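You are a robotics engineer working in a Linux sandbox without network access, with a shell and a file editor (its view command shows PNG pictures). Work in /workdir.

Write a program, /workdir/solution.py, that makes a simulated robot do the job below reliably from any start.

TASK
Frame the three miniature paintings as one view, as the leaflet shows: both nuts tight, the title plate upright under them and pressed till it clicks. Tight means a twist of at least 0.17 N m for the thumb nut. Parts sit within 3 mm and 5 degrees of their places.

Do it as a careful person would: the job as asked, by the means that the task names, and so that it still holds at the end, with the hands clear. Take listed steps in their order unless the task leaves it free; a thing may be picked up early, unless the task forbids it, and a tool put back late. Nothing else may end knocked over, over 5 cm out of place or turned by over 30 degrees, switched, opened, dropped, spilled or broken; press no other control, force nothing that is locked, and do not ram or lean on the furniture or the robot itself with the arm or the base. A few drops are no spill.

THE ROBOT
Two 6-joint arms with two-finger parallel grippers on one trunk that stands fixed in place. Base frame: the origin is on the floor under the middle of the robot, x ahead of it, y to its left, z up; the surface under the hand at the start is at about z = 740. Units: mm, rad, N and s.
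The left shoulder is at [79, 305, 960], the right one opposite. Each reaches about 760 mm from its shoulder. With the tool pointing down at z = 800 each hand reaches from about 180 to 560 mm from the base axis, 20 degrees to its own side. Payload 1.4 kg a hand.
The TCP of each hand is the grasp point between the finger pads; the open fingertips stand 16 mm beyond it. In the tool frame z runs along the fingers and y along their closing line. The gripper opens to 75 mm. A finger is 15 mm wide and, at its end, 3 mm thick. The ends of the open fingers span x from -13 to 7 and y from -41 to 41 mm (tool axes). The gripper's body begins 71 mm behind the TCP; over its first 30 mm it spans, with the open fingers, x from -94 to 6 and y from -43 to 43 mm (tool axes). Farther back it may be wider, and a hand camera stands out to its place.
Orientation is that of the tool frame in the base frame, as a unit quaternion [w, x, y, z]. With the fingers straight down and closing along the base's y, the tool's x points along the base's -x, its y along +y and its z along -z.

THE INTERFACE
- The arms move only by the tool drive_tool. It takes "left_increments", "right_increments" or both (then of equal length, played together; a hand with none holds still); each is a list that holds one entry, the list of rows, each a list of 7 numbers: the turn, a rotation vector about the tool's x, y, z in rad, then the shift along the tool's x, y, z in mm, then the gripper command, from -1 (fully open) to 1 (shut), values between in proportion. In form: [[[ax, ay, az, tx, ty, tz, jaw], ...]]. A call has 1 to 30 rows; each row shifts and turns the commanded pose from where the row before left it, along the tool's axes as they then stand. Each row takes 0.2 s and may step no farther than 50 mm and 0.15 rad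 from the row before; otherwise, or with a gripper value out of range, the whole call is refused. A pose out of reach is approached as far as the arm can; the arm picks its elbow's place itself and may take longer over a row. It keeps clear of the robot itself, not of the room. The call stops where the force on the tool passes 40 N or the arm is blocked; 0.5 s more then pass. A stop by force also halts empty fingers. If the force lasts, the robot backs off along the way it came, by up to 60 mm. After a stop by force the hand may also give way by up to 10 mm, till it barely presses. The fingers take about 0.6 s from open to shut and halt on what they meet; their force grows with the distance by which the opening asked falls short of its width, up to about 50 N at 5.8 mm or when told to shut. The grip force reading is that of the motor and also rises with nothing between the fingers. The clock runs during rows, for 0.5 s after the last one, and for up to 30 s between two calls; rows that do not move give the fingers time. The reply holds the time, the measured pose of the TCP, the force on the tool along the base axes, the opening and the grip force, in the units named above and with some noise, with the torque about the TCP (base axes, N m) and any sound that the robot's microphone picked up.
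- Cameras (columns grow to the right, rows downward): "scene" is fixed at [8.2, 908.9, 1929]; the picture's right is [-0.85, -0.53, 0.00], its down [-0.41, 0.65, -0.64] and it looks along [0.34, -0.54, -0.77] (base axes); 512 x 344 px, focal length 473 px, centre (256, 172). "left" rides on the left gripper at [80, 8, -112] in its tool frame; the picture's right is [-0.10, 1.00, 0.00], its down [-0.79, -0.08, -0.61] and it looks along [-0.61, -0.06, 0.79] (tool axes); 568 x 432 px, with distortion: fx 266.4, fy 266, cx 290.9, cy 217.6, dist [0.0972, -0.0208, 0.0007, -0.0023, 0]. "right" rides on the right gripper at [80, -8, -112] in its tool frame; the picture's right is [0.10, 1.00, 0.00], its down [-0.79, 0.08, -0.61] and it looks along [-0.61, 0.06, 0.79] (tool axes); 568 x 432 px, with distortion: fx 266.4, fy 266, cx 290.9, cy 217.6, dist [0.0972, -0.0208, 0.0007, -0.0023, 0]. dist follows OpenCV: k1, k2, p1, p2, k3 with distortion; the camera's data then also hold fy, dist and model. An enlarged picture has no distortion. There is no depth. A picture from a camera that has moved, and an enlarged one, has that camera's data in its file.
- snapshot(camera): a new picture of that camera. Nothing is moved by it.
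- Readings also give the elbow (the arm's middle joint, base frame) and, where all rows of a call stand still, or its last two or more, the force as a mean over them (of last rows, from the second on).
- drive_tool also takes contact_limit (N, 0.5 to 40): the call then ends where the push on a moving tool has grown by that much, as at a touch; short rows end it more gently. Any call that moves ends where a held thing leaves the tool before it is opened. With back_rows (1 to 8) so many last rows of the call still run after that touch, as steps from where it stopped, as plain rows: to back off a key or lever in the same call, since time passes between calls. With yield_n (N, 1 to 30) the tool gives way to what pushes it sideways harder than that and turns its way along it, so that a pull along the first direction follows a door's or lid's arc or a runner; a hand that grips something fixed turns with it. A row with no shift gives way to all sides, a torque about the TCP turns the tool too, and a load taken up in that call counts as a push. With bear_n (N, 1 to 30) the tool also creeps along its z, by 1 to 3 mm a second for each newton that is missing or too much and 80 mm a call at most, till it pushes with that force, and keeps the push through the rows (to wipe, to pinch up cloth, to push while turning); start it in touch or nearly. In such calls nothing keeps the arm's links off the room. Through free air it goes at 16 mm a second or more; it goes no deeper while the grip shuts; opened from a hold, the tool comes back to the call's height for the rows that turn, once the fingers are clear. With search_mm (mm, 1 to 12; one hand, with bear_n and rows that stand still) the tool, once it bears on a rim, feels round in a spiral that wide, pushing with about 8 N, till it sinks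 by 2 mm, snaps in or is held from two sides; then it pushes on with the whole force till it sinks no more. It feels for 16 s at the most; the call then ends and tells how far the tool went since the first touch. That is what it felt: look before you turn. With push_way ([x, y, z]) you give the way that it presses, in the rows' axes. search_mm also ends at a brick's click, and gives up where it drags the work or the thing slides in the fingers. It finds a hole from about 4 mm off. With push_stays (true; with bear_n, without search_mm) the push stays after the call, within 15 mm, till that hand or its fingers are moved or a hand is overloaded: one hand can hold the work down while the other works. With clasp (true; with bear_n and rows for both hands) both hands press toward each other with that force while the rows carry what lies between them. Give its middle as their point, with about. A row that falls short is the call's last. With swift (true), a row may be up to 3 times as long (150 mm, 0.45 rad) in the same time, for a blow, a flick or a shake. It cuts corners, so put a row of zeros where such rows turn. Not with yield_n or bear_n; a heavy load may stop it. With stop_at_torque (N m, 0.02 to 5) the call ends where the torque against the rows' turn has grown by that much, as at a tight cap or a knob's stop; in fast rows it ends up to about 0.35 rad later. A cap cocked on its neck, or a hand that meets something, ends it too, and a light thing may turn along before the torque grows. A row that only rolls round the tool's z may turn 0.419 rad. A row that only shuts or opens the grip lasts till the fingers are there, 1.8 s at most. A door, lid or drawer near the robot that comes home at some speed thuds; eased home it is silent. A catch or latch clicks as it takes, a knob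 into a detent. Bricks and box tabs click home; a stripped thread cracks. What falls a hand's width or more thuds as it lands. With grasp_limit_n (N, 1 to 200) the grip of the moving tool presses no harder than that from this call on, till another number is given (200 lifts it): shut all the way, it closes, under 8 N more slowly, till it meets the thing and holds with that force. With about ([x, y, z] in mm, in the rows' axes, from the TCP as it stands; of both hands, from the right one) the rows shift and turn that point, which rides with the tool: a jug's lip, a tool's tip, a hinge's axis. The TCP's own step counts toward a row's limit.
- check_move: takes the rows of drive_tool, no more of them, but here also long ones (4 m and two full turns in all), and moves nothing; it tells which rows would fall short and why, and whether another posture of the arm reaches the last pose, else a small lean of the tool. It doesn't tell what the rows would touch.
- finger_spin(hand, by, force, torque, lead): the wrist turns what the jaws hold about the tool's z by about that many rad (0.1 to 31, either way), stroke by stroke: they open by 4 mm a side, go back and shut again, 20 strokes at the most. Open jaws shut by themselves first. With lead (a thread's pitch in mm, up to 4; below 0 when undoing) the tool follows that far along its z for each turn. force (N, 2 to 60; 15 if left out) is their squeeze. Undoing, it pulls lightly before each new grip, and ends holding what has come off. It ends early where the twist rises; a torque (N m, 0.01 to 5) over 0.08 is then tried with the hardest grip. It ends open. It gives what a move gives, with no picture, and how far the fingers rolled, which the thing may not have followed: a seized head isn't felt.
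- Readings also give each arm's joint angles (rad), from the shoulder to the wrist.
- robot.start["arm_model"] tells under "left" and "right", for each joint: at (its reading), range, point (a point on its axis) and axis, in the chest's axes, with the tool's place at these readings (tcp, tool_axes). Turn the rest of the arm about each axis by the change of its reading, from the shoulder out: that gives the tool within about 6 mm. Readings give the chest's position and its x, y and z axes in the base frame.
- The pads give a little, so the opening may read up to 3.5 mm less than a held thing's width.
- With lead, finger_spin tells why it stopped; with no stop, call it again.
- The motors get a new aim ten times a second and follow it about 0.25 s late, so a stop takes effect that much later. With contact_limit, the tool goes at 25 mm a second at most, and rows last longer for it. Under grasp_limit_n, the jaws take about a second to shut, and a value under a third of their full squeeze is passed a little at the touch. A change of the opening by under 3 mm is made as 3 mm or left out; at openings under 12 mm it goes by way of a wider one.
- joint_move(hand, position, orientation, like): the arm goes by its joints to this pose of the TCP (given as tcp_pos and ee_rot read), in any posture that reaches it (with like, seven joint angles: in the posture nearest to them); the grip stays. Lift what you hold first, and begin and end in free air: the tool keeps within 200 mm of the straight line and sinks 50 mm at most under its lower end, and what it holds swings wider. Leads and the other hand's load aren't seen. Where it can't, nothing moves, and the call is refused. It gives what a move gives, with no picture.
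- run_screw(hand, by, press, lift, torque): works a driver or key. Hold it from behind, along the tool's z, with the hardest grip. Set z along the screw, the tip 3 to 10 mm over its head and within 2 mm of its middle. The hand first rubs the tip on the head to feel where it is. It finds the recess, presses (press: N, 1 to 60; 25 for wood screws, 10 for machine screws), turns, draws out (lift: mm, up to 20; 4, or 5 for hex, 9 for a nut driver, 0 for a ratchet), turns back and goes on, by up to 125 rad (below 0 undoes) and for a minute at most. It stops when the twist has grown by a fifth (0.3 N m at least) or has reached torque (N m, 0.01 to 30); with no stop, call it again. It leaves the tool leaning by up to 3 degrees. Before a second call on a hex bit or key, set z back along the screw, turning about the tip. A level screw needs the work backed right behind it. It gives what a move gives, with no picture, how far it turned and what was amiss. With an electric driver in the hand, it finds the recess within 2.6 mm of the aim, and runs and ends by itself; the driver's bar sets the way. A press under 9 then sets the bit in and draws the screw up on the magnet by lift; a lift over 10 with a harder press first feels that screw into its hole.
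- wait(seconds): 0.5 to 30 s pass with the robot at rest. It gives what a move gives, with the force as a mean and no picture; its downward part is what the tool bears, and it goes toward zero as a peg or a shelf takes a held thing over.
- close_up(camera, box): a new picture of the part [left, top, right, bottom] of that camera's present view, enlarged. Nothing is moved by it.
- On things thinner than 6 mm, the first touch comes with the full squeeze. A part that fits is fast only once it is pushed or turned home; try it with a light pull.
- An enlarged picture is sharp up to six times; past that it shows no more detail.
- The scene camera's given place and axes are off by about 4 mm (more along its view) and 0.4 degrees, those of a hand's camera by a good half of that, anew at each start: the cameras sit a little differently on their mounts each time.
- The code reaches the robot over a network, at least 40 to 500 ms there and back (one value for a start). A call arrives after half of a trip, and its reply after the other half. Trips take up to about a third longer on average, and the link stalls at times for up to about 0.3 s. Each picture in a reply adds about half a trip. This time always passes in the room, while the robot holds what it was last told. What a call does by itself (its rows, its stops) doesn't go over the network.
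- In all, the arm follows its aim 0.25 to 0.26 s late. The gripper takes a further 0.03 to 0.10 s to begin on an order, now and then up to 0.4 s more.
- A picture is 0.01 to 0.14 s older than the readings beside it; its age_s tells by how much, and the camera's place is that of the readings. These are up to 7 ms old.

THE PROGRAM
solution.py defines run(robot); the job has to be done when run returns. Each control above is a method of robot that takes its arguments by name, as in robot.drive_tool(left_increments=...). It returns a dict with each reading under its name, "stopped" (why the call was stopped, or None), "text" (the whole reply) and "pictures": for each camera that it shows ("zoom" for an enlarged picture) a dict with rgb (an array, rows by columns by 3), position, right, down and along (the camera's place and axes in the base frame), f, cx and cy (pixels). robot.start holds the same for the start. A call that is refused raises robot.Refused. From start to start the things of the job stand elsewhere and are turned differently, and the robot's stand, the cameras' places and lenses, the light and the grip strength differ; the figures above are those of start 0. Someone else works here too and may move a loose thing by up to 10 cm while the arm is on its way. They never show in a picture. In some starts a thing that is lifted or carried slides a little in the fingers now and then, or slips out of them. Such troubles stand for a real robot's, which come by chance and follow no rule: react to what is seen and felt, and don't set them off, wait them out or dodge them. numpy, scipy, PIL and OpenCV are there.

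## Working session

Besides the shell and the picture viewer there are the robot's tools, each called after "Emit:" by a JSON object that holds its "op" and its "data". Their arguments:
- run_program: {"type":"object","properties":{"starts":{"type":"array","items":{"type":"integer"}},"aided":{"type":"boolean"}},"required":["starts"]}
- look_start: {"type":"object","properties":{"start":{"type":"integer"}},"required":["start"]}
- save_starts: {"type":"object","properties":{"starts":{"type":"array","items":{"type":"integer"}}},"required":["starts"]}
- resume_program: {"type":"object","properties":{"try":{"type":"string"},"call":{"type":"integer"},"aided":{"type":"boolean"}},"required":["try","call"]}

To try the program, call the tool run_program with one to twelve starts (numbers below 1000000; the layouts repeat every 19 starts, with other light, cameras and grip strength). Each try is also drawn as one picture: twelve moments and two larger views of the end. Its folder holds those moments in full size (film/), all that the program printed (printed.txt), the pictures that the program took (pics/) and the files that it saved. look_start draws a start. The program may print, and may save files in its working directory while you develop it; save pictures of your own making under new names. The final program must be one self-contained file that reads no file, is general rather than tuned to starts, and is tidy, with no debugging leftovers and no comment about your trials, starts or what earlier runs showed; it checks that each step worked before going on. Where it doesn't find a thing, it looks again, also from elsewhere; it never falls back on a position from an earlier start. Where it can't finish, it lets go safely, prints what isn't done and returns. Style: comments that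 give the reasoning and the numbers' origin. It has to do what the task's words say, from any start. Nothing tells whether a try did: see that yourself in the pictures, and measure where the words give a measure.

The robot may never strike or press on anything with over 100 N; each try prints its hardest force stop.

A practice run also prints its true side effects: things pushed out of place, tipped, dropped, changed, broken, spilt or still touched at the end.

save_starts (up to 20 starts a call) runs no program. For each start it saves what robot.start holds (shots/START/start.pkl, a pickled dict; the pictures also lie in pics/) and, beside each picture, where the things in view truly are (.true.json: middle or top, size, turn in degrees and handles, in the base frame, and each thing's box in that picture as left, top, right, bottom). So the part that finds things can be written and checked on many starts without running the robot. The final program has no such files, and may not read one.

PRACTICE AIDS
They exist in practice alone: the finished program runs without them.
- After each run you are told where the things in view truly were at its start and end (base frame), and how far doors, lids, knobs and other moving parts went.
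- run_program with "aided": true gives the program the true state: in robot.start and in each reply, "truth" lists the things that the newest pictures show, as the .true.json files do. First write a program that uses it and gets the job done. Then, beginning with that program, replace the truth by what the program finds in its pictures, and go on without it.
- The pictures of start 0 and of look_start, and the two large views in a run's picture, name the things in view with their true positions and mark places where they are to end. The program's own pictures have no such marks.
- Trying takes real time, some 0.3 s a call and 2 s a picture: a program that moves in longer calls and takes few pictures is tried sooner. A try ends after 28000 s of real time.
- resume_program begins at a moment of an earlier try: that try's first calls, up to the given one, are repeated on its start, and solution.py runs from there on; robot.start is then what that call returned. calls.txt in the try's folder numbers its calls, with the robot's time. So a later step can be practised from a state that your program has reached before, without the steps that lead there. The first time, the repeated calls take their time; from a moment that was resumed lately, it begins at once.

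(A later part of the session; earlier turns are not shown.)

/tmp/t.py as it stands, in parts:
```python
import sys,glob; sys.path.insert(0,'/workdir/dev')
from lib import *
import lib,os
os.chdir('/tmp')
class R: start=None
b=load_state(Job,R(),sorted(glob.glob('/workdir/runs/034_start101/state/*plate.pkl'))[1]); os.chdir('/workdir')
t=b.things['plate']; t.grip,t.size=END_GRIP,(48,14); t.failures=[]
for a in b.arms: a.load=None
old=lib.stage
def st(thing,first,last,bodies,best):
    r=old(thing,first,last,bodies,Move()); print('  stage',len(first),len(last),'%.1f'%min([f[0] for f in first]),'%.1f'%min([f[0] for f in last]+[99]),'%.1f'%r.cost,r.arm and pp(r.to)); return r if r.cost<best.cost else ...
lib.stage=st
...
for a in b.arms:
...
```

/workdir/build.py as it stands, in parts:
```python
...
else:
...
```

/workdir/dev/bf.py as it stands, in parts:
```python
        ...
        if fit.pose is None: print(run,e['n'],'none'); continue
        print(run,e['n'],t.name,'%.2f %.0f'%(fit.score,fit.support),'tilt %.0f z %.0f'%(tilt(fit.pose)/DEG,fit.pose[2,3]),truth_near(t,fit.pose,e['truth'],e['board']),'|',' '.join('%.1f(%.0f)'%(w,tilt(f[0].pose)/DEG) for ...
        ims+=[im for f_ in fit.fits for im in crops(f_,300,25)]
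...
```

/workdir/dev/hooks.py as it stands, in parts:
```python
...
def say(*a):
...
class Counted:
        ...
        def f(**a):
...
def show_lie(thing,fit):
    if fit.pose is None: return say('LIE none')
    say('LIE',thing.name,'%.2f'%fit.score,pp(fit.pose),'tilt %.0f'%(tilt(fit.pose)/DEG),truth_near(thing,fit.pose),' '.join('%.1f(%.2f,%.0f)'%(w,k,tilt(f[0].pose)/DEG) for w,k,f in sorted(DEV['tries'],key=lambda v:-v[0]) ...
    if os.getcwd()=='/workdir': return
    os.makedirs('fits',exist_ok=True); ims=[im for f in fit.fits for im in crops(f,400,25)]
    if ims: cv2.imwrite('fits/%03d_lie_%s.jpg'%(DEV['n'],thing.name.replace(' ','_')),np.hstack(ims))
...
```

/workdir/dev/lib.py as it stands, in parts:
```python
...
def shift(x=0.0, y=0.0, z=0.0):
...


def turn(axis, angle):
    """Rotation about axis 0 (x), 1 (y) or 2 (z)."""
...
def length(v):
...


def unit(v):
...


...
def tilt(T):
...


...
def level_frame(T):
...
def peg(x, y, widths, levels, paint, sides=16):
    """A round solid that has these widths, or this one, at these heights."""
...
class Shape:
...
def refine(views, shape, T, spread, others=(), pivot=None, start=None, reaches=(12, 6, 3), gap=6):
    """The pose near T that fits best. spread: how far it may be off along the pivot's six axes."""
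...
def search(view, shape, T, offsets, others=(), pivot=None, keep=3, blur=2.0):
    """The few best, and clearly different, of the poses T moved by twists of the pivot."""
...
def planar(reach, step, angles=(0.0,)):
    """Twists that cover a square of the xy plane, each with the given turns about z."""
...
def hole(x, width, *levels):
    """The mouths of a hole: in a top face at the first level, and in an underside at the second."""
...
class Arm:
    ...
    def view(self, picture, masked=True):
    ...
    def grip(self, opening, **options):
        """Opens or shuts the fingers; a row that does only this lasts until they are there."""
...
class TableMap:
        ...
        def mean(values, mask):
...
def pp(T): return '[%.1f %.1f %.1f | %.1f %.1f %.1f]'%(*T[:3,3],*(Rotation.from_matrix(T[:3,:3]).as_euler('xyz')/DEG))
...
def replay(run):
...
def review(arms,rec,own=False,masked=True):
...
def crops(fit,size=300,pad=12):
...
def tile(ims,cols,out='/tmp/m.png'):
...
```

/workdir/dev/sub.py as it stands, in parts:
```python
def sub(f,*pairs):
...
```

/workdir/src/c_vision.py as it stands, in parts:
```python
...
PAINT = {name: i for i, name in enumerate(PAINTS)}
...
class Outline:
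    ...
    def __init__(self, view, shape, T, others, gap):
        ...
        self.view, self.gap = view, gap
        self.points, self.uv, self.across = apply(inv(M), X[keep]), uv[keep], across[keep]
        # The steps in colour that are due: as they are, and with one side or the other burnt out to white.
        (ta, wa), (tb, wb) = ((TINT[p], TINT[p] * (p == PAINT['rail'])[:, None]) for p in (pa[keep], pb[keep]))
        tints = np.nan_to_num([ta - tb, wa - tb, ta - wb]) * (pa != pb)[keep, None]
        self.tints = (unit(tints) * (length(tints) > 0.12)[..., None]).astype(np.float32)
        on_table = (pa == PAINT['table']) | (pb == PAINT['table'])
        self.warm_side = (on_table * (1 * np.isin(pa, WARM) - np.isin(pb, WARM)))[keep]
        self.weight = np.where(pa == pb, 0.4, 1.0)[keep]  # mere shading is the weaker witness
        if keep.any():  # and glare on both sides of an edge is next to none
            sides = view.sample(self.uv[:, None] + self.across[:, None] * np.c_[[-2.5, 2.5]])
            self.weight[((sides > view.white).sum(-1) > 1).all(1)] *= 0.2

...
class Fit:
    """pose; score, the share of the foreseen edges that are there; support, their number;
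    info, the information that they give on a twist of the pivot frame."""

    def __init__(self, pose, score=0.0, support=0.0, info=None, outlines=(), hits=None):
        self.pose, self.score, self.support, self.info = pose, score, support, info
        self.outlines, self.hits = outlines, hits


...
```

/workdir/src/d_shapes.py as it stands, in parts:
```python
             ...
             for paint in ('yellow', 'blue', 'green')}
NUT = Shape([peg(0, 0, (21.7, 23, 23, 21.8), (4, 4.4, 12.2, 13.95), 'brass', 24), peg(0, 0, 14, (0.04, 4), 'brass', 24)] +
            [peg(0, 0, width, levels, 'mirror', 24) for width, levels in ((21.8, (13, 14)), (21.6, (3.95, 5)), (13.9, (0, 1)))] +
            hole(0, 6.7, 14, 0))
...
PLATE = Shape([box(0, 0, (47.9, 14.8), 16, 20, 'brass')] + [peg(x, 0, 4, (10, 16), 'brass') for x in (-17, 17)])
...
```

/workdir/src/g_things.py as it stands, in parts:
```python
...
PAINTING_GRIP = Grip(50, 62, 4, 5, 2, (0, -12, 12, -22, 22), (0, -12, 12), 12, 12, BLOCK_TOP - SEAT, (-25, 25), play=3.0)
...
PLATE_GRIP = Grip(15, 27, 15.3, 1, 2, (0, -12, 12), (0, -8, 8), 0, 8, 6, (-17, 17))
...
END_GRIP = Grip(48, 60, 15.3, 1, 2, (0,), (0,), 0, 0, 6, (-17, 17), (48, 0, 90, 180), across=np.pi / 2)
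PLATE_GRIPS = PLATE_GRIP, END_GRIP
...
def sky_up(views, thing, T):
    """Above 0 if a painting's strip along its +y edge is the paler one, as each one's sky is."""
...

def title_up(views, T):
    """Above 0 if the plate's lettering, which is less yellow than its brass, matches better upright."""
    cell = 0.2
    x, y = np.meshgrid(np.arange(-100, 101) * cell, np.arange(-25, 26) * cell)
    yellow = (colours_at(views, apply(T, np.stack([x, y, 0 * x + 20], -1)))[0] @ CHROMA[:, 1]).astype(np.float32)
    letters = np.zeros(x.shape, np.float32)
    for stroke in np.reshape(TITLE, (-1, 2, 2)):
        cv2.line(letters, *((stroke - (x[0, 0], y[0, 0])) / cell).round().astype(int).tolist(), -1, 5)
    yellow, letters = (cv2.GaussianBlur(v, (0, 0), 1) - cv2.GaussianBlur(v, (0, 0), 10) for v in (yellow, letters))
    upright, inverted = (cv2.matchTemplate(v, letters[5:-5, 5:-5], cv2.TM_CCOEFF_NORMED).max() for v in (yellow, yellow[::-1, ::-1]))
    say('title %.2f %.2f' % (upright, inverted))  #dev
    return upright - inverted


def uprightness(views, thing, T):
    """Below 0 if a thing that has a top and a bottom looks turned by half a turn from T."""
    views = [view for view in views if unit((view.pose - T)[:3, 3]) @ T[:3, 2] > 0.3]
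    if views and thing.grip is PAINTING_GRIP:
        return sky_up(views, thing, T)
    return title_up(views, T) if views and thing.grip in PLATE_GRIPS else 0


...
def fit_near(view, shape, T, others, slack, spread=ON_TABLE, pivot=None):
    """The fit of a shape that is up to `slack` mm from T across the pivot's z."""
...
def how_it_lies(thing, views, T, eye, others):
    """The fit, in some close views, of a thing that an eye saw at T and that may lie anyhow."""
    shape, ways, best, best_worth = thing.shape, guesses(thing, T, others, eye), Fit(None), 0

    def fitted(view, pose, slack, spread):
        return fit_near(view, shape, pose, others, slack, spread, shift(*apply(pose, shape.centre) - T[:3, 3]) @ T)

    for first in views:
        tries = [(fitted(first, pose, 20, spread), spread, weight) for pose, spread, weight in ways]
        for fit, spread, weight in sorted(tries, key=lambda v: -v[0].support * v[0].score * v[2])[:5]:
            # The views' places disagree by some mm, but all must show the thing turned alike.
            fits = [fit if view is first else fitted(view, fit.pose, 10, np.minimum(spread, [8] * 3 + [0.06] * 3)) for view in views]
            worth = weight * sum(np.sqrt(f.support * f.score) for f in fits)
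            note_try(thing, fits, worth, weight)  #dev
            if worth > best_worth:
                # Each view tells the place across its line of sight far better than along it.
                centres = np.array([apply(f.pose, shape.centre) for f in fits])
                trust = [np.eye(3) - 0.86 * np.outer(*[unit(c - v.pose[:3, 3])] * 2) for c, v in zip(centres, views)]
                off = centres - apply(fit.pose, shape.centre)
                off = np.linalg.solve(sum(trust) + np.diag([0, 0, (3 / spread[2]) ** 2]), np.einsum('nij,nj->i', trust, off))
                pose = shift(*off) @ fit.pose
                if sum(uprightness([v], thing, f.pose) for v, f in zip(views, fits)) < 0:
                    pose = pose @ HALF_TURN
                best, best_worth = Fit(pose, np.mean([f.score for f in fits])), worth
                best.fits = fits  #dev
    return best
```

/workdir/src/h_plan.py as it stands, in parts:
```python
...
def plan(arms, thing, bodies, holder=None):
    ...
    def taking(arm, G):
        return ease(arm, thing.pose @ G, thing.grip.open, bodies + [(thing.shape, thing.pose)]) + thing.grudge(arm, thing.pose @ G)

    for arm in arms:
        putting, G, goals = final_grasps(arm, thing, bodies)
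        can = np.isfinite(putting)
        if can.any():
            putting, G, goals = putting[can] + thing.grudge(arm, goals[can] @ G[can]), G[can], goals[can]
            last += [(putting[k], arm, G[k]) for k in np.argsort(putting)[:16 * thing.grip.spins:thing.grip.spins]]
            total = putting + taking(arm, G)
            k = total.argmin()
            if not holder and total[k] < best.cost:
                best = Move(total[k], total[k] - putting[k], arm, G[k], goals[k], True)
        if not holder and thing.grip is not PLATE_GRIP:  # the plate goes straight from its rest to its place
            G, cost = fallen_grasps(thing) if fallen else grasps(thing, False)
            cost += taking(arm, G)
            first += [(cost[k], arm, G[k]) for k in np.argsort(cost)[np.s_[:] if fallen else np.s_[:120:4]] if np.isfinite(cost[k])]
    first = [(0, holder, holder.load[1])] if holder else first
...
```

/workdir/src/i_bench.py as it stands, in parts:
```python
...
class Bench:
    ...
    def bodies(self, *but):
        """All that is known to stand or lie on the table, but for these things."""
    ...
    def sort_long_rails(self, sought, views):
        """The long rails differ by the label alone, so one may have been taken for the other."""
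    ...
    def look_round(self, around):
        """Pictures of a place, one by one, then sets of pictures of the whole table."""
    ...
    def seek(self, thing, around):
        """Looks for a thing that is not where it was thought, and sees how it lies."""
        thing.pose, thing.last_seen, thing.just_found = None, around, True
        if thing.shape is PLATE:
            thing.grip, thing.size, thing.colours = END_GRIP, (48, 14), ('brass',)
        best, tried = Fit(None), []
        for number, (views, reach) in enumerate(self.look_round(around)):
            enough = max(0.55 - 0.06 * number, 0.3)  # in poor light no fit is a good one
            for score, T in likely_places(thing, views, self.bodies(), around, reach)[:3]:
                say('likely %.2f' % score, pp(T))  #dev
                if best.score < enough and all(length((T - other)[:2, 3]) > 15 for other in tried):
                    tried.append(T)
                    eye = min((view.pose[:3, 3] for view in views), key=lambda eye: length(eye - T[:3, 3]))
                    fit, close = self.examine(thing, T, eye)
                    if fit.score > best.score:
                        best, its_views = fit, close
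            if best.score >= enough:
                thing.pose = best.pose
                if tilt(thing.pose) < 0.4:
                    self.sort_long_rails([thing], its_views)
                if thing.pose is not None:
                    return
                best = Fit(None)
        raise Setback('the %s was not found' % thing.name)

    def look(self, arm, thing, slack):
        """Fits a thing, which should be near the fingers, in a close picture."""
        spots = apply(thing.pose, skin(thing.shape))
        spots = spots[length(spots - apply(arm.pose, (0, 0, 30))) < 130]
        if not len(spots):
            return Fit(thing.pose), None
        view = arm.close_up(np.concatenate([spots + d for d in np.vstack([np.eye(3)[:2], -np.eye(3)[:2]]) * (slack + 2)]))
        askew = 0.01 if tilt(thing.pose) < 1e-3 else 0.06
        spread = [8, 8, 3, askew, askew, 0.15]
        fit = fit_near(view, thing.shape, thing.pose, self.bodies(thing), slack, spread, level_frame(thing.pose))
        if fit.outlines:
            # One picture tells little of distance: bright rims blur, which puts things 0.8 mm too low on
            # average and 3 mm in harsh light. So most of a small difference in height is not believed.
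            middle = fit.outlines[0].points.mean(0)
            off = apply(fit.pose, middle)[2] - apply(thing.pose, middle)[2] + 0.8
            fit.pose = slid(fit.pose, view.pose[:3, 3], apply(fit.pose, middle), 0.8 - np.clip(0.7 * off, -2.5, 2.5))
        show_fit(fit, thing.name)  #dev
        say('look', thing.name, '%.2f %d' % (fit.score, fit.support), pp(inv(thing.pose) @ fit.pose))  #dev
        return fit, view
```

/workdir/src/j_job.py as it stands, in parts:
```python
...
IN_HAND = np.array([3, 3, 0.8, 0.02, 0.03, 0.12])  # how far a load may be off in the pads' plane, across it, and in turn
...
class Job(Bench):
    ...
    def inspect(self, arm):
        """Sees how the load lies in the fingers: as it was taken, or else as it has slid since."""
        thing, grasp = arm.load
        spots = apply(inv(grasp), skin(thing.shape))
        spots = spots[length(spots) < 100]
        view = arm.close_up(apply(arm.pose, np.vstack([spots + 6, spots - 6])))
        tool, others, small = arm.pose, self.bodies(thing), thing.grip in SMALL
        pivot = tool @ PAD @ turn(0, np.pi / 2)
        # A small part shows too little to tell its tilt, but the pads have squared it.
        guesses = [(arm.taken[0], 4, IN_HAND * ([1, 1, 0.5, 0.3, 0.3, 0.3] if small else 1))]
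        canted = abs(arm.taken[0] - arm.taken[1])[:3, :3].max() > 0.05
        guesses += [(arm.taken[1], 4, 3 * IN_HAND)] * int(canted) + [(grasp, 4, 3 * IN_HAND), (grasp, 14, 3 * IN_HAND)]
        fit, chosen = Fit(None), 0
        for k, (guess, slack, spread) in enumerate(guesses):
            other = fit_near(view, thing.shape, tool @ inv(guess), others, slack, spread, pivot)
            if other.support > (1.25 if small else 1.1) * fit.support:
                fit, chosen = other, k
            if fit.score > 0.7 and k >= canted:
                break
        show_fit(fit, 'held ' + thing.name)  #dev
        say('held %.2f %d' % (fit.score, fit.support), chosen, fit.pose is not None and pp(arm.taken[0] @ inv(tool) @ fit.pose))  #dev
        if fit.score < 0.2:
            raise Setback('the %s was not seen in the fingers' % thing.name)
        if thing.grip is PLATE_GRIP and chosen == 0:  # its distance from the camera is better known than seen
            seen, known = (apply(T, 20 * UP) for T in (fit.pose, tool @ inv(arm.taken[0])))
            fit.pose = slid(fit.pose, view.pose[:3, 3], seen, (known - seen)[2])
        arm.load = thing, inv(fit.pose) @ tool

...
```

```bash
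cd /workdir; export OMP_NUM_THREADS=1 OPENBLAS_NUM_THREADS=1; cat > /tmp/e.py <<'E'
import sys; sys.path.insert(0,'/workdir/dev')
from sub import sub
sub('/workdir/src/c_vision.py',
("""        self.weight = np.where(pa == pb, 0.4, 1.0)[keep]""","""        self.on_hole = ((pa == PAINT['hole']) | (pb == PAINT['hole']))[keep]
        self.weight = np.where(pa == pb, 0.4, 1.0)[keep]"""),
("""    info, the information that they give on a twist of the pivot frame.\"\"\"

    def __init__(self, pose, score=0.0, support=0.0, info=None, outlines=(), hits=None):
        self.pose, self.score, self.support, self.info = pose, score, support, info
        self.outlines, self.hits = outlines, hits
""","""    info, the information that they give on a twist of the pivot frame; hits, how well each is there.\"\"\"

    def __init__(self, pose, score=0.0, support=0.0, info=None, outlines=(), hits=()):
        self.pose, self.score, self.support, self.info = pose, score, support, info
        self.outlines, self.hits = outlines, hits

    @property
    def merit(self):
        \"\"\"Like the score where a shape fills a picture, which takes some 150 points, and less where it hides.
        Holes count threefold: little else tells a nut's top from its underside.\"\"\"
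        weight = np.concatenate([[]] + [o.weight * (1 + 2 * o.on_hole) for o in self.outlines])
        return np.dot(weight, self.hits) / np.sqrt(150 * max(weight.sum(), 1))
"""))
sub('/workdir/src/g_things.py',
("key=lambda v: -v[0].support * v[0].score * v[2])[:5]","key=lambda v: -v[0].merit * v[2])[:5]"),
("""            worth = weight * sum(np.sqrt(f.support * f.score) for f in fits)
""","""            worth = weight * np.mean([f.merit for f in fits])
"""),
("best, best_worth = Fit(pose, np.mean([f.score for f in fits])), worth","best, best_worth = Fit(pose, worth / weight), worth"))
sub('/workdir/src/i_bench.py',
("""        best, tried = Fit(None), []
        for number, (views, reach) in enumerate(self.look_round(around)):
            enough = max(0.55 - 0.06 * number, 0.3)  # in poor light no fit is a good one
""","""        best, best_views, tried = Fit(None), [], []
        for number, (views, reach) in enumerate(self.look_round(around)):
            # A find counts by its colours and by its edges, each 0.7 if all is well. In poor light neither is.
            enough = max(0.5 - 0.04 * number, 0.3)
"""),
("""                if best.score < enough and all(length((T - other)[:2, 3]) > 15 for other in tried):
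""","""                if best.score < enough < np.sqrt(0.7 * score) and all(length((T - other)[:2, 3]) > 15 for other in tried):
"""),
("""                    if fit.score > best.score:
                        best, its_views = fit, close
""","""                    fit.score = np.sqrt(fit.score * score)
                    if fit.score > best.score:
                        best, best_views = fit, close
"""),
("self.sort_long_rails([thing], its_views)","self.sort_long_rails([thing], best_views)"),
("""        askew = 0.01 if tilt(thing.pose) < 1e-3 else 0.06
        spread = [8, 8, 3, askew, askew, 0.15]
        fit = fit_near(view, thing.shape, thing.pose, self.bodies(thing), slack, spread, level_frame(thing.pose))
""","""        fit = fit_near(view, thing.shape, thing.pose, self.bodies(thing), slack, [8, 8, 3, 0.01, 0.01, 0.15], level_frame(thing.pose))
"""))
s=open('/workdir/src/i_bench.py').read()
s=s.replace("best, best_views, tried","best, witnesses, tried").replace("best, best_views = fit, close","best, witnesses = fit, close").replace("[thing], best_views)","[thing], witnesses)")
open('/workdir/src/i_bench.py','w').write(s)
sub('/workdir/src/h_plan.py',
("""            last += [(putting[k], arm, G[k]) for k in np.argsort(putting)[:16 * thing.grip.spins:thing.grip.spins]]
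""","""            unlike = min(thing.grip.spins, len(G) // 16 + 1)  # many grasps differ only in the way round
            last += [(putting[k], arm, G[k]) for k in np.argsort(putting)[::unlike][:16]]
"""))
sub('/workdir/src/j_job.py',
("""        guesses = [(arm.taken[0], 4, IN_HAND * ([1, 1, 0.5, 0.3, 0.3, 0.3] if small else 1))]
""","""        # Held by its ends, the plate shows only parallel edges, which tell even less.
        spin = 0.02 if thing.grip is END_GRIP else 0.3
        guesses = [(arm.taken[0], 4, IN_HAND * ([1, 1, 0.5, 0.3, 0.3, spin] if small else 1))]
"""),
("""        if thing.grip is PLATE_GRIP and chosen == 0:  # its distance from the camera is better known than seen
""","""        if thing.grip in PLATE_GRIPS and chosen == 0 and tilt(fit.pose) < 0.4:  # its distance is better known than seen
"""))
E
./py /tmp/e.py && sed -i "s/'%.1f(%.2f,%.0f)'%(w,k,/'%.2f(%.2f,%.0f)'%(w,k,/" dev/hooks.py && sed -i "s/'%.1f(%.0f)'%(w,/'%.2f(%.0f)'%(w,/" dev/bf.py && ./build.py lib && ./py dev/bf.py '034_*'; ./py /tmp/t.py | head -15
```

```text
034_start100 55 left nut 0.77 0 tilt 0 z 1 TRUE [ 0.  1. -1.] yaw 165.0 tilt 0 | 0.88(0) 0.87(0) 0.36(179) 0.28(44) 0.27(44) 0.27(44) 5s
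034_start100 77 left nut 0.62 0 tilt 180 z 15 TRUE [-0.  2. -1.] yaw 133.0 tilt 180 | 0.71(180) 0.70(180) 0.63(0) 0.61(0) 0.34(90) 0.32(44) 4s
034_start100 81 left nut 0.36 0 tilt 80 z 20 TRUE [-239. -131.  -14.] yaw 133.0 tilt 180 | 0.36(76) 0.29(46) 0.27(121) 0.25(122) 0.24(90) 0.23(74) 17s
034_start100 85 left nut 0.31 0 tilt 95 z 17 TRUE [-116.  -73.  -10.] yaw 133.0 tilt 180 | 0.31(95) 0.30(91) 0.29(73) 0.28(72) 0.26(73) 0.24(64) 15s
034_start100 108 left nut 0.68 0 tilt 0 z 1 TRUE [ 2.  0. -1.] yaw -128.0 tilt 0 | 0.78(0) 0.76(1) 0.39(180) 0.34(88) 0.33(90) 0.31(90) 4s
034_start100 113 left nut 0.28 0 tilt 71 z 22 TRUE [-202. -137.  -17.] yaw -128.0 tilt 0 | 0.28(73) 0.27(73) 0.26(72) 0.26(74) 0.25(102) 0.22(92) 18s
034_start100 117 left nut 0.23 0 tilt 90 z 19 TRUE [-149. -119.  -12.] yaw -128.0 tilt 0 | 0.24(90) 0.22(93) 0.22(50) 0.22(92) 0.19(46) 0.18(90) 18s
034_start100 143 left nut 0.84 0 tilt 0 z 1 TRUE [ 1.  1. -1.] yaw -115.0 tilt 0 | 0.96(1) 0.96(1) 0.51(44) 0.48(44) 0.48(44) 0.47(44) 5s
034_start101 65 plate 0.68 0 tilt 17 z -5 TRUE [1. 1. 1.] yaw -115.0 tilt 15 | 0.68(17) 0.67(18) 0.67(18) 0.65(16) 0.64(17) 0.63(164) 11s
034_start101 87 plate 0.61 0 tilt 180 z 33 TRUE [-1. -1.  2.] yaw 86.0 tilt 180 | 0.66(179) 0.66(179) 0.65(1) 0.61(178) 0.61(178) 0.60(178) 10s
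034_start101 112 plate 0.53 0 tilt 88 z 5 TRUE [0. 0. 1.] yaw 100.0 tilt 90 | 0.61(90) 0.60(91) 0.55(90) 0.53(89) 0.40(0) 0.40(0) 2s
034_start101 116 plate 0.49 0 tilt 91 z 7 TRUE [-0.  0.  1.] yaw 100.0 tilt 90 | 0.57(90) 0.46(90) 0.42(90) 0.40(90) 0.35(180) 0.35(180) 2s
034_start101 120 plate 0.07 0 tilt 90 z 7 TRUE [ 16. -16.  -0.] yaw 100.0 tilt 90 | 0.08(90) 0.07(48) 0.07(90) 0.06(48) 0.06(90) 0.05(48) 2s
034_start101 146 plate 0.74 0 tilt 1 z -12 TRUE [0. 1. 2.] yaw -81.0 tilt 0 | 0.85(1) 0.85(1) 0.85(0) 0.85(0) 0.76(180) 0.76(180) 2s
034_start101 168 plate 0.62 0 tilt 179 z 19 TRUE [-1.  1.  1.] yaw -79.0 tilt 180 | 0.71(179) 0.70(180) 0.70(179) 0.70(180) 0.47(0) 0.46(0) 2s
034_start102 66 left rail 0.94 0 tilt 1 z 20 TRUE [ 0. -0.  3.] yaw 153.0 tilt 0 | 1.02(1) 1.01(1) 1.01(1) 1.01(1) 0.97(4) 0.96(4) 14s
034_start102 90 left rail 0.21 0 tilt 0 z 0 TRUE [ -8. -56.  -0.] yaw -97.0 tilt 0 | 0.24(0) 0.23(0) 0.23(0) 0.23(180) 0.23(0) 0.20(180) 3s
034_start102 94 left rail 0.36 0 tilt 180 z 20 TRUE [   8. -104.   -0.] yaw -97.0 tilt 0 | 0.41(180) 0.39(1) 0.39(7) 0.39(5) 0.38(7) 0.38(5) 15s
034_start102 98 left rail 0.15 0 tilt 0 z 0 TRUE [-10. -52.  -0.] yaw -97.0 tilt 0 | 0.17(0) 0.16(0) 0.15(0) 0.14(0) 0.14(180) 0.13(180) 3s
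034_start102 104 left rail 0.95 0 tilt 0 z -1 TRUE [2. 0. 1.] yaw -97.0 tilt 0 | 1.09(0) 1.09(0) 1.09(0) 1.09(0) 0.58(180) 0.58(180) 3s
034_start102 143 left rail 0.99 0 tilt 0 z -1 TRUE [-0. -1.  1.] yaw 160.0 tilt 0 | 1.14(0) 1.13(0) 1.13(0) 1.12(0) 0.67(180) 0.64(179) 3s
034_start103 82 plain rail 0.67 0 tilt 90 z 27 TRUE [-2.  0.  4.] yaw 152.0 tilt 83 | 0.72(90) 0.71(84) 0.71(84) 0.70(84) 0.70(84) 0.69(84) 13s
034_start103 87 plain rail 0.20 0 tilt 170 z 72 TRUE [-26.  24. -31.] yaw 152.0 tilt 83 | 0.20(173) 0.17(152) 0.16(168) 0.16(20) 0.15(4) 0.15(163) 14s
034_start103 91 plain rail 0.34 0 tilt 169 z 44 TRUE [-59.  34.  -3.] yaw 152.0 tilt 83 | 0.34(165) 0.28(170) 0.23(156) 0.21(0) 0.20(0) 0.18(51) 14s
034_start103 118 plain rail 0.72 0 tilt 90 z 11 TRUE [-0.  1. -0.] yaw 140.0 tilt 90 | 0.83(90) 0.83(90) 0.70(90) 0.69(90) 0.44(0) 0.43(0) 2s
034_start103 143 plain rail 0.82 0 tilt 0 z -1 TRUE [0. 1. 1.] yaw -41.0 tilt 0 | 0.94(0) 0.93(0) 0.93(0) 0.92(0) 0.69(180) 0.69(180) 2s
034_start103 207 blue painting 0.70 0 tilt 0 z -1 TRUE [-1.  1.  1.] yaw 3.0 tilt 0 | 0.80(0) 0.80(0) 0.80(0) 0.80(0) 1s
034_start103 230 blue painting 0.74 0 tilt 0 z 1 TRUE [-2.  1. -1.] yaw 0.0 tilt 0 | 0.85(0) 0.84(0) 0.84(0) 0.83(0) 1s
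  stage 38 12 3.9 0.1 6.6 [90.0 -165.0 -9.9 | 3.0 -0.0 -80.0]
  stage 38 3 0.0 0.1 2.7 [90.0 -190.0 -5.2 | 48.0 0.0 100.0]
88.5 right False 2.7 [0.0 12.0 17.1 | -180.0 -88.5 -90.0] [90.0 -190.0 -5.2 | 48.0 0.0 100.0] lean -0
  stage 38 12 0.0 0.1 2.7 [120.0 -165.0 -5.2 | -48.0 0.0 100.0]
  stage 38 3 3.9 0.1 6.6 [60.0 -165.0 -9.9 | -3.0 0.0 100.0]
-88.5 right False 2.7 [-0.0 -12.0 19.1 | 180.0 88.5 -90.0] [120.0 -165.0 -5.2 | -48.0 0.0 100.0] lean 0
  stage 38 12 3.4 0.1 6.1 [120.0 -165.0 8.4 | -93.0 0.0 100.0]
  stage 38 3 3.4 0.1 6.5 [90.0 -190.0 9.5 | 96.0 0.0 100.0]
180 right False 6.1 [-0.0 -7.2 5.2 | -0.0 40.0 90.0] [120.0 -165.0 8.4 | -93.0 0.0 100.0] lean 40
  stage 38 12 0.9 0.1 3.5 [90.0 -165.0 -7.7 | -30.0 0.0 -80.0]
  stage 38 3 0.0 0.1 2.7 [60.0 -165.0 -5.2 | 48.0 0.0 100.0]
48 right True 0.4 [0.0 1.0 31.3 | -180.0 0.0 -90.0] [0.0 -54.0 18.8 | 0.0 0.0 0.0] lean -48
  stage 37 12 0.0 0.1 2.7 [120.0 -165.0 -5.2 | -48.0 0.0 120.0]
  stage 37 3 0.9 0.1 3.5 [60.0 -165.0 -7.7 | 30.0 0.0 100.0]
-48 right True 0.2 [-0.0 -0.8 32.3 | -180.0 10.0 -90.0] [0.0 -54.0 18.8 | 0.0 0.0 0.0] lean 38
```

```bash
cd /workdir; export OMP_NUM_THREADS=1 OPENBLAS_NUM_THREADS=1; cat > /tmp/t2.py <<'E'
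import sys,glob; sys.path.insert(0,'/workdir/dev')
from lib import *
L,arms=replay('034_start100'); V={v['n']:v for v in L['views']}
views=[review(arms,V[n],True) for n in (75,77,89,95)]
T=shift(-398.5,-169.5,14)@turn(0,np.pi)
def nut(zs,zc,dc,df,dk=23):
    return Shape([peg(0, 0, (df+.1, dk, dk, 21.8), (zs+.05, zc, 12.2, 13.95), 'brass', 24), peg(0, 0, dc+.1, (0.04, zs+.1), 'brass', 24)] +
            [peg(0, 0, width, levels, 'mirror', 24) for width, levels in ((21.8, (13, 14)), (df, (zs, zs+1)), (dc, (0, 1)))] + hole(0, 6.7, 14, 0))
base=dict(zs=4,zc=4.4,dc=13.9,df=21.6,dk=23); ims=[]
def ev(p,show=False):
    s=nut(**p); r=[]
    for v in views[:3]:
        f=max((refine([v],s,T,[8,8,4,.01,.01,.01],start=st,reaches=(8,5,3,3)) for st in search(v,s,T,planar(8,.4),keep=2,blur=3)),key=lambda f:f.merit); r.append(f.merit)
        if show: ims.extend(crops(f,500,25)); print(pp(f.pose))
    return np.array(r)
print(ev(base,True))
for it in range(2):
  for k,vals in dict(zs=(2.5,3,3.5,4,4.5),zc=(4,4.4,5,5.5,6),dc=(12,12.5,13,13.5,14,14.5),df=(21,21.4,21.8,22.2),dk=(23,23.4,23.8,24.2)).items():
    res=[(ev(dict(base,**{k:v})).sum(),v) for v in vals if dict(base,**{k:v})['zc']>dict(base,**{k:v})['zs']+.1]; print(k,[(v,round(s,2)) for s,v in res]); base[k]=max(res)[1]
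print(base,ev(base,True)); tile(ims,3)
E
./py /tmp/t2.py
```

```text
[-397.5 -170.4 17.9 | 179.8 -0.8 -0.0]
[-401.4 -167.6 19.7 | 179.9 0.6 0.0]
[-399.0 -169.9 16.6 | 179.7 0.2 -0.1]
[0.65 0.64 0.69]
zs [(2.5, np.float64(1.75)), (3, np.float64(1.92)), (3.5, np.float64(1.98)), (4, np.float64(1.99))]
zc [(4.4, np.float64(1.99)), (5, np.float64(2.0)), (5.5, np.float64(2.13)), (6, np.float64(2.12))]
dc [(12, np.float64(1.74)), (12.5, np.float64(1.74)), (13, np.float64(1.79)), (13.5, np.float64(2.03)), (14, np.float64(2.12)), (14.5, np.float64(2.0))]
df [(21, np.float64(1.87)), (21.4, np.float64(2.08)), (21.8, np.float64(2.14)), (22.2, np.float64(2.13))]
dk [(23, np.float64(2.14)), (23.4, np.float64(2.16)), (23.8, np.float64(2.08)), (24.2, np.float64(2.12))]
zs [(2.5, np.float64(1.59)), (3, np.float64(1.96)), (3.5, np.float64(2.19)), (4, np.float64(2.16)), (4.5, np.float64(1.78))]
zc [(4, np.float64(2.03)), (4.4, np.float64(2.09)), (5, np.float64(2.12)), (5.5, np.float64(2.19)), (6, np.float64(2.14))]
dc [(12, np.float64(1.86)), (12.5, np.float64(1.88)), (13, np.float64(2.02)), (13.5, np.float64(2.11)), (14, np.float64(2.19)), (14.5, np.float64(2.08))]
df [(21, np.float64(1.85)), (21.4, np.float64(2.08)), (21.8, np.float64(2.19)), (22.2, np.float64(2.19))]
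dk [(23, np.float64(2.11)), (23.4, np.float64(2.19)), (23.8, np.float64(2.16)), (24.2, np.float64(2.1))]
[-397.5 -170.3 18.7 | -179.7 -0.1 0.1]
[-400.1 -168.4 17.9 | 180.0 0.7 -0.0]
[-398.8 -169.8 16.3 | 179.6 0.4 0.0]
{'zs': 3.5, 'zc': 5.5, 'dc': 14, 'df': 21.8, 'dk': 23.4} [0.76 0.7  0.73]
```

View /tmp/m.png

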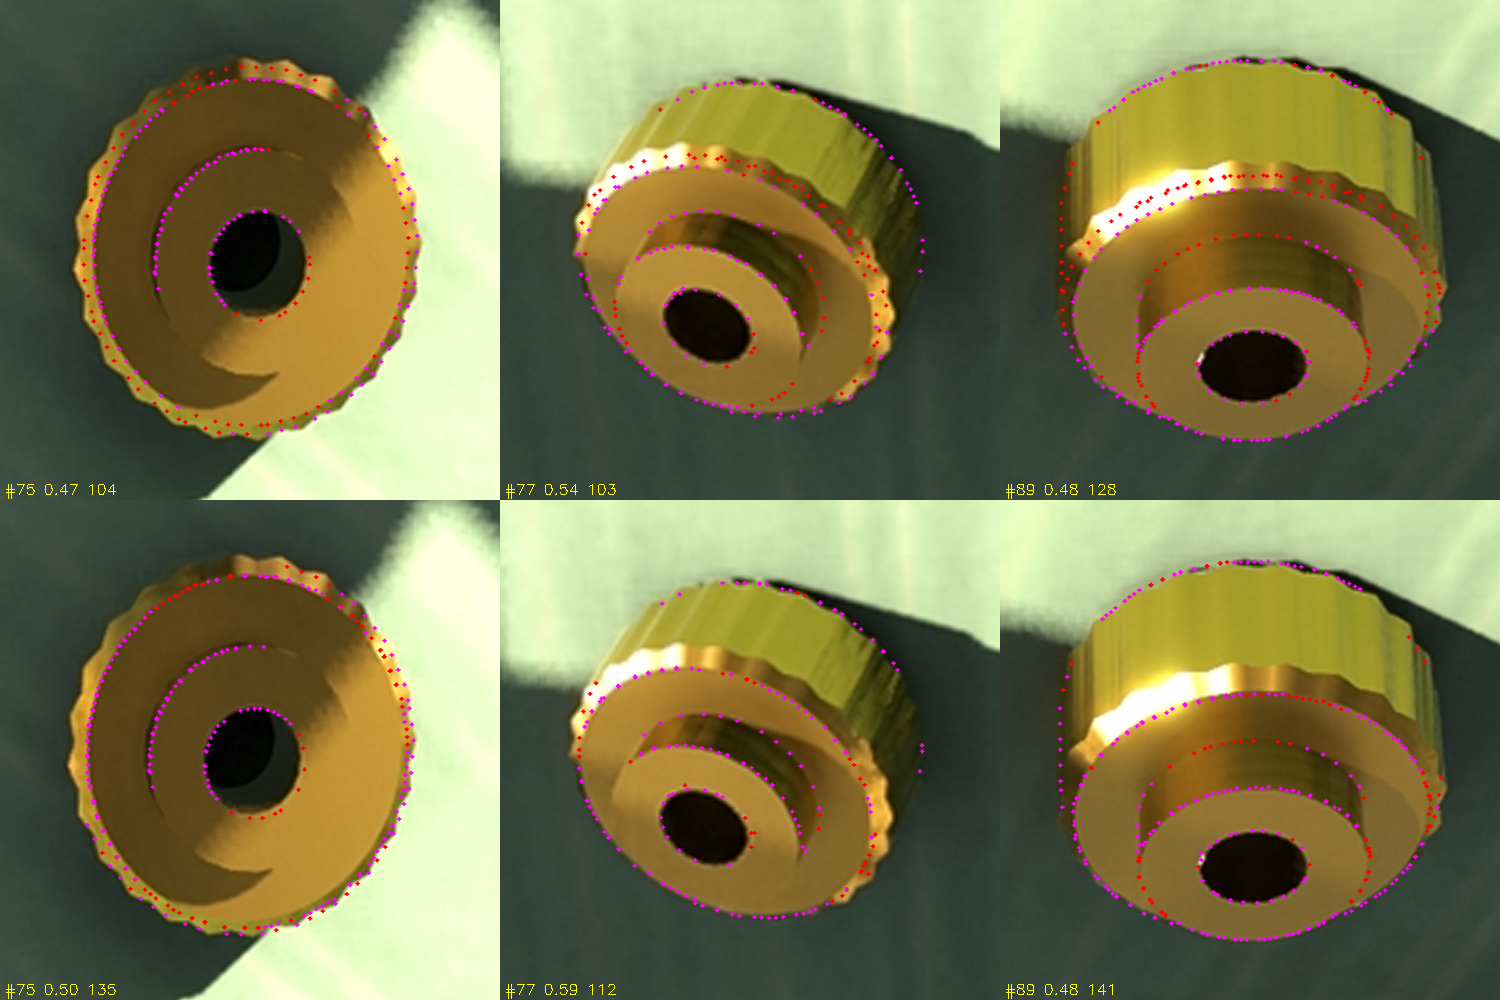

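```bash
cd /workdir; export OMP_NUM_THREADS=1 OPENBLAS_NUM_THREADS=1; cat > /tmp/e.py <<'E'
import sys; sys.path.insert(0,'/workdir/dev')
from sub import sub
sub('/workdir/src/d_shapes.py',
("peg(0, 0, (21.7, 23, 23, 21.8), (4, 4.4, 12.2, 13.95), 'brass', 24), peg(0, 0, 14, (0.04, 4), 'brass', 24)]",
 "peg(0, 0, (21.9, 23, 23, 21.8), (4, 5.3, 12.2, 13.95), 'brass', 24), peg(0, 0, 14, (0.04, 4), 'brass', 24)]"),
("(21.6, (3.95, 5))","(21.8, (3.95, 5))"))
sub('/workdir/src/g_things.py',
("""def title_up(views, T):
    \"\"\"Above 0 if the plate's lettering, which is less yellow than its brass, matches better upright.\"\"\"
""","""def title_match(views, T):
    \"\"\"How well the plate's lettering, which is less yellow than its brass, matches upright and inverted:
    0.8 where it is plain to see, 0.25 by chance.\"\"\"
"""),
("""    upright, inverted = (cv2.matchTemplate(v, letters[5:-5, 5:-5], cv2.TM_CCOEFF_NORMED).max() for v in (yellow, yellow[::-1, ::-1]))
    say('title %.2f %.2f' % (upright, inverted))  #dev
    return upright - inverted
""","""    return [cv2.matchTemplate(v, letters[5:-5, 5:-5], cv2.TM_CCOEFF_NORMED).max() for v in (yellow, yellow[::-1, ::-1])]


def facing(views, T):
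    return [view for view in views if unit((view.pose - T)[:3, 3]) @ T[:3, 2] > 0.3]
"""),
("""    views = [view for view in views if unit((view.pose - T)[:3, 3]) @ T[:3, 2] > 0.3]
    if views and thing.grip is PAINTING_GRIP:
        return sky_up(views, thing, T)
    return title_up(views, T) if views and thing.grip in PLATE_GRIPS else 0
""","""    views = facing(views, T)
    if views and thing.grip is PAINTING_GRIP:
        return sky_up(views, thing, T)
    return np.subtract(*title_match(views, T)) if views and thing.grip in PLATE_GRIPS else 0
"""),
("""    for first in views:
        tries""","""    def merit(view, fit):  # the plate's edges are much the same from both sides, but its face must show the title
        lettered = shape is PLATE and facing([view], fit.pose)
        return fit.merit * (0.78 + 0.5 * max(title_match([view], fit.pose)) if lettered else 1)

    for first in views:
        tries"""),
("key=lambda v: -v[0].merit * v[2])[:5]","key=lambda v: -merit(first, v[0]) * v[2])[:5]"),
("np.mean([f.merit for f in fits])","np.mean(list(map(merit, views, fits)))"))
E
./py /tmp/e.py && ./build.py lib && ./py dev/bf.py '034_start10[01]' '' 55,77,108,143,65,87,112,146,168; grep -n "title_up" -r src dev/hooks.py exp
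```

```text
034_start100 55 left nut 0.73 0 tilt 0 z 1 TRUE [ 0.  1. -1.] yaw 165.0 tilt 0 | 0.84(0) 0.83(0) 0.46(179) 0.43(179) 0.33(44) 0.30(44) 5s
034_start100 77 left nut 0.66 0 tilt 180 z 15 TRUE [-0.  2. -1.] yaw 133.0 tilt 180 | 0.76(180) 0.75(180) 0.62(0) 0.62(0) 0.35(90) 0.34(44) 4s
034_start100 108 left nut 0.68 0 tilt 0 z 1 TRUE [ 2.  0. -1.] yaw -128.0 tilt 0 | 0.79(0) 0.77(1) 0.52(180) 0.44(179) 0.35(90) 0.34(88) 5s
034_start100 143 left nut 0.78 0 tilt 0 z -0 TRUE [0. 1. 0.] yaw -115.0 tilt 0 | 0.89(0) 0.89(1) 0.52(179) 0.52(44) 0.51(44) 0.50(44) 5s
034_start101 65 plate 0.82 0 tilt 17 z -5 TRUE [1. 1. 1.] yaw -115.0 tilt 15 | 0.82(17) 0.80(18) 0.78(18) 0.78(16) 0.75(17) 0.69(13) 12s
034_start101 87 plate 0.61 0 tilt 180 z 33 TRUE [-1. -1.  2.] yaw 86.0 tilt 180 | 0.66(179) 0.66(179) 0.61(178) 0.61(179) 0.61(178) 0.60(178) 10s
034_start101 112 plate 0.53 0 tilt 88 z 5 TRUE [0. 0. 1.] yaw 100.0 tilt 90 | 0.61(90) 0.60(91) 0.50(90) 0.48(89) 0.36(180) 0.36(180) 3s
034_start101 146 plate 0.89 0 tilt 1 z -12 TRUE [0. 1. 2.] yaw -81.0 tilt 0 | 1.02(1) 1.02(1) 1.02(0) 1.02(0) 0.76(180) 0.76(180) 2s
034_start101 168 plate 0.62 0 tilt 179 z 19 TRUE [-1.  1.  1.] yaw -79.0 tilt 180 | 0.71(179) 0.70(180) 0.70(179) 0.70(180) 0.38(0) 0.38(0) 2s
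```

```bash
cd /workdir; ./build.py all; df -h /workdir | tail -1
```

```text
/dev/vda        252G  8.3G   73G  11% /
```

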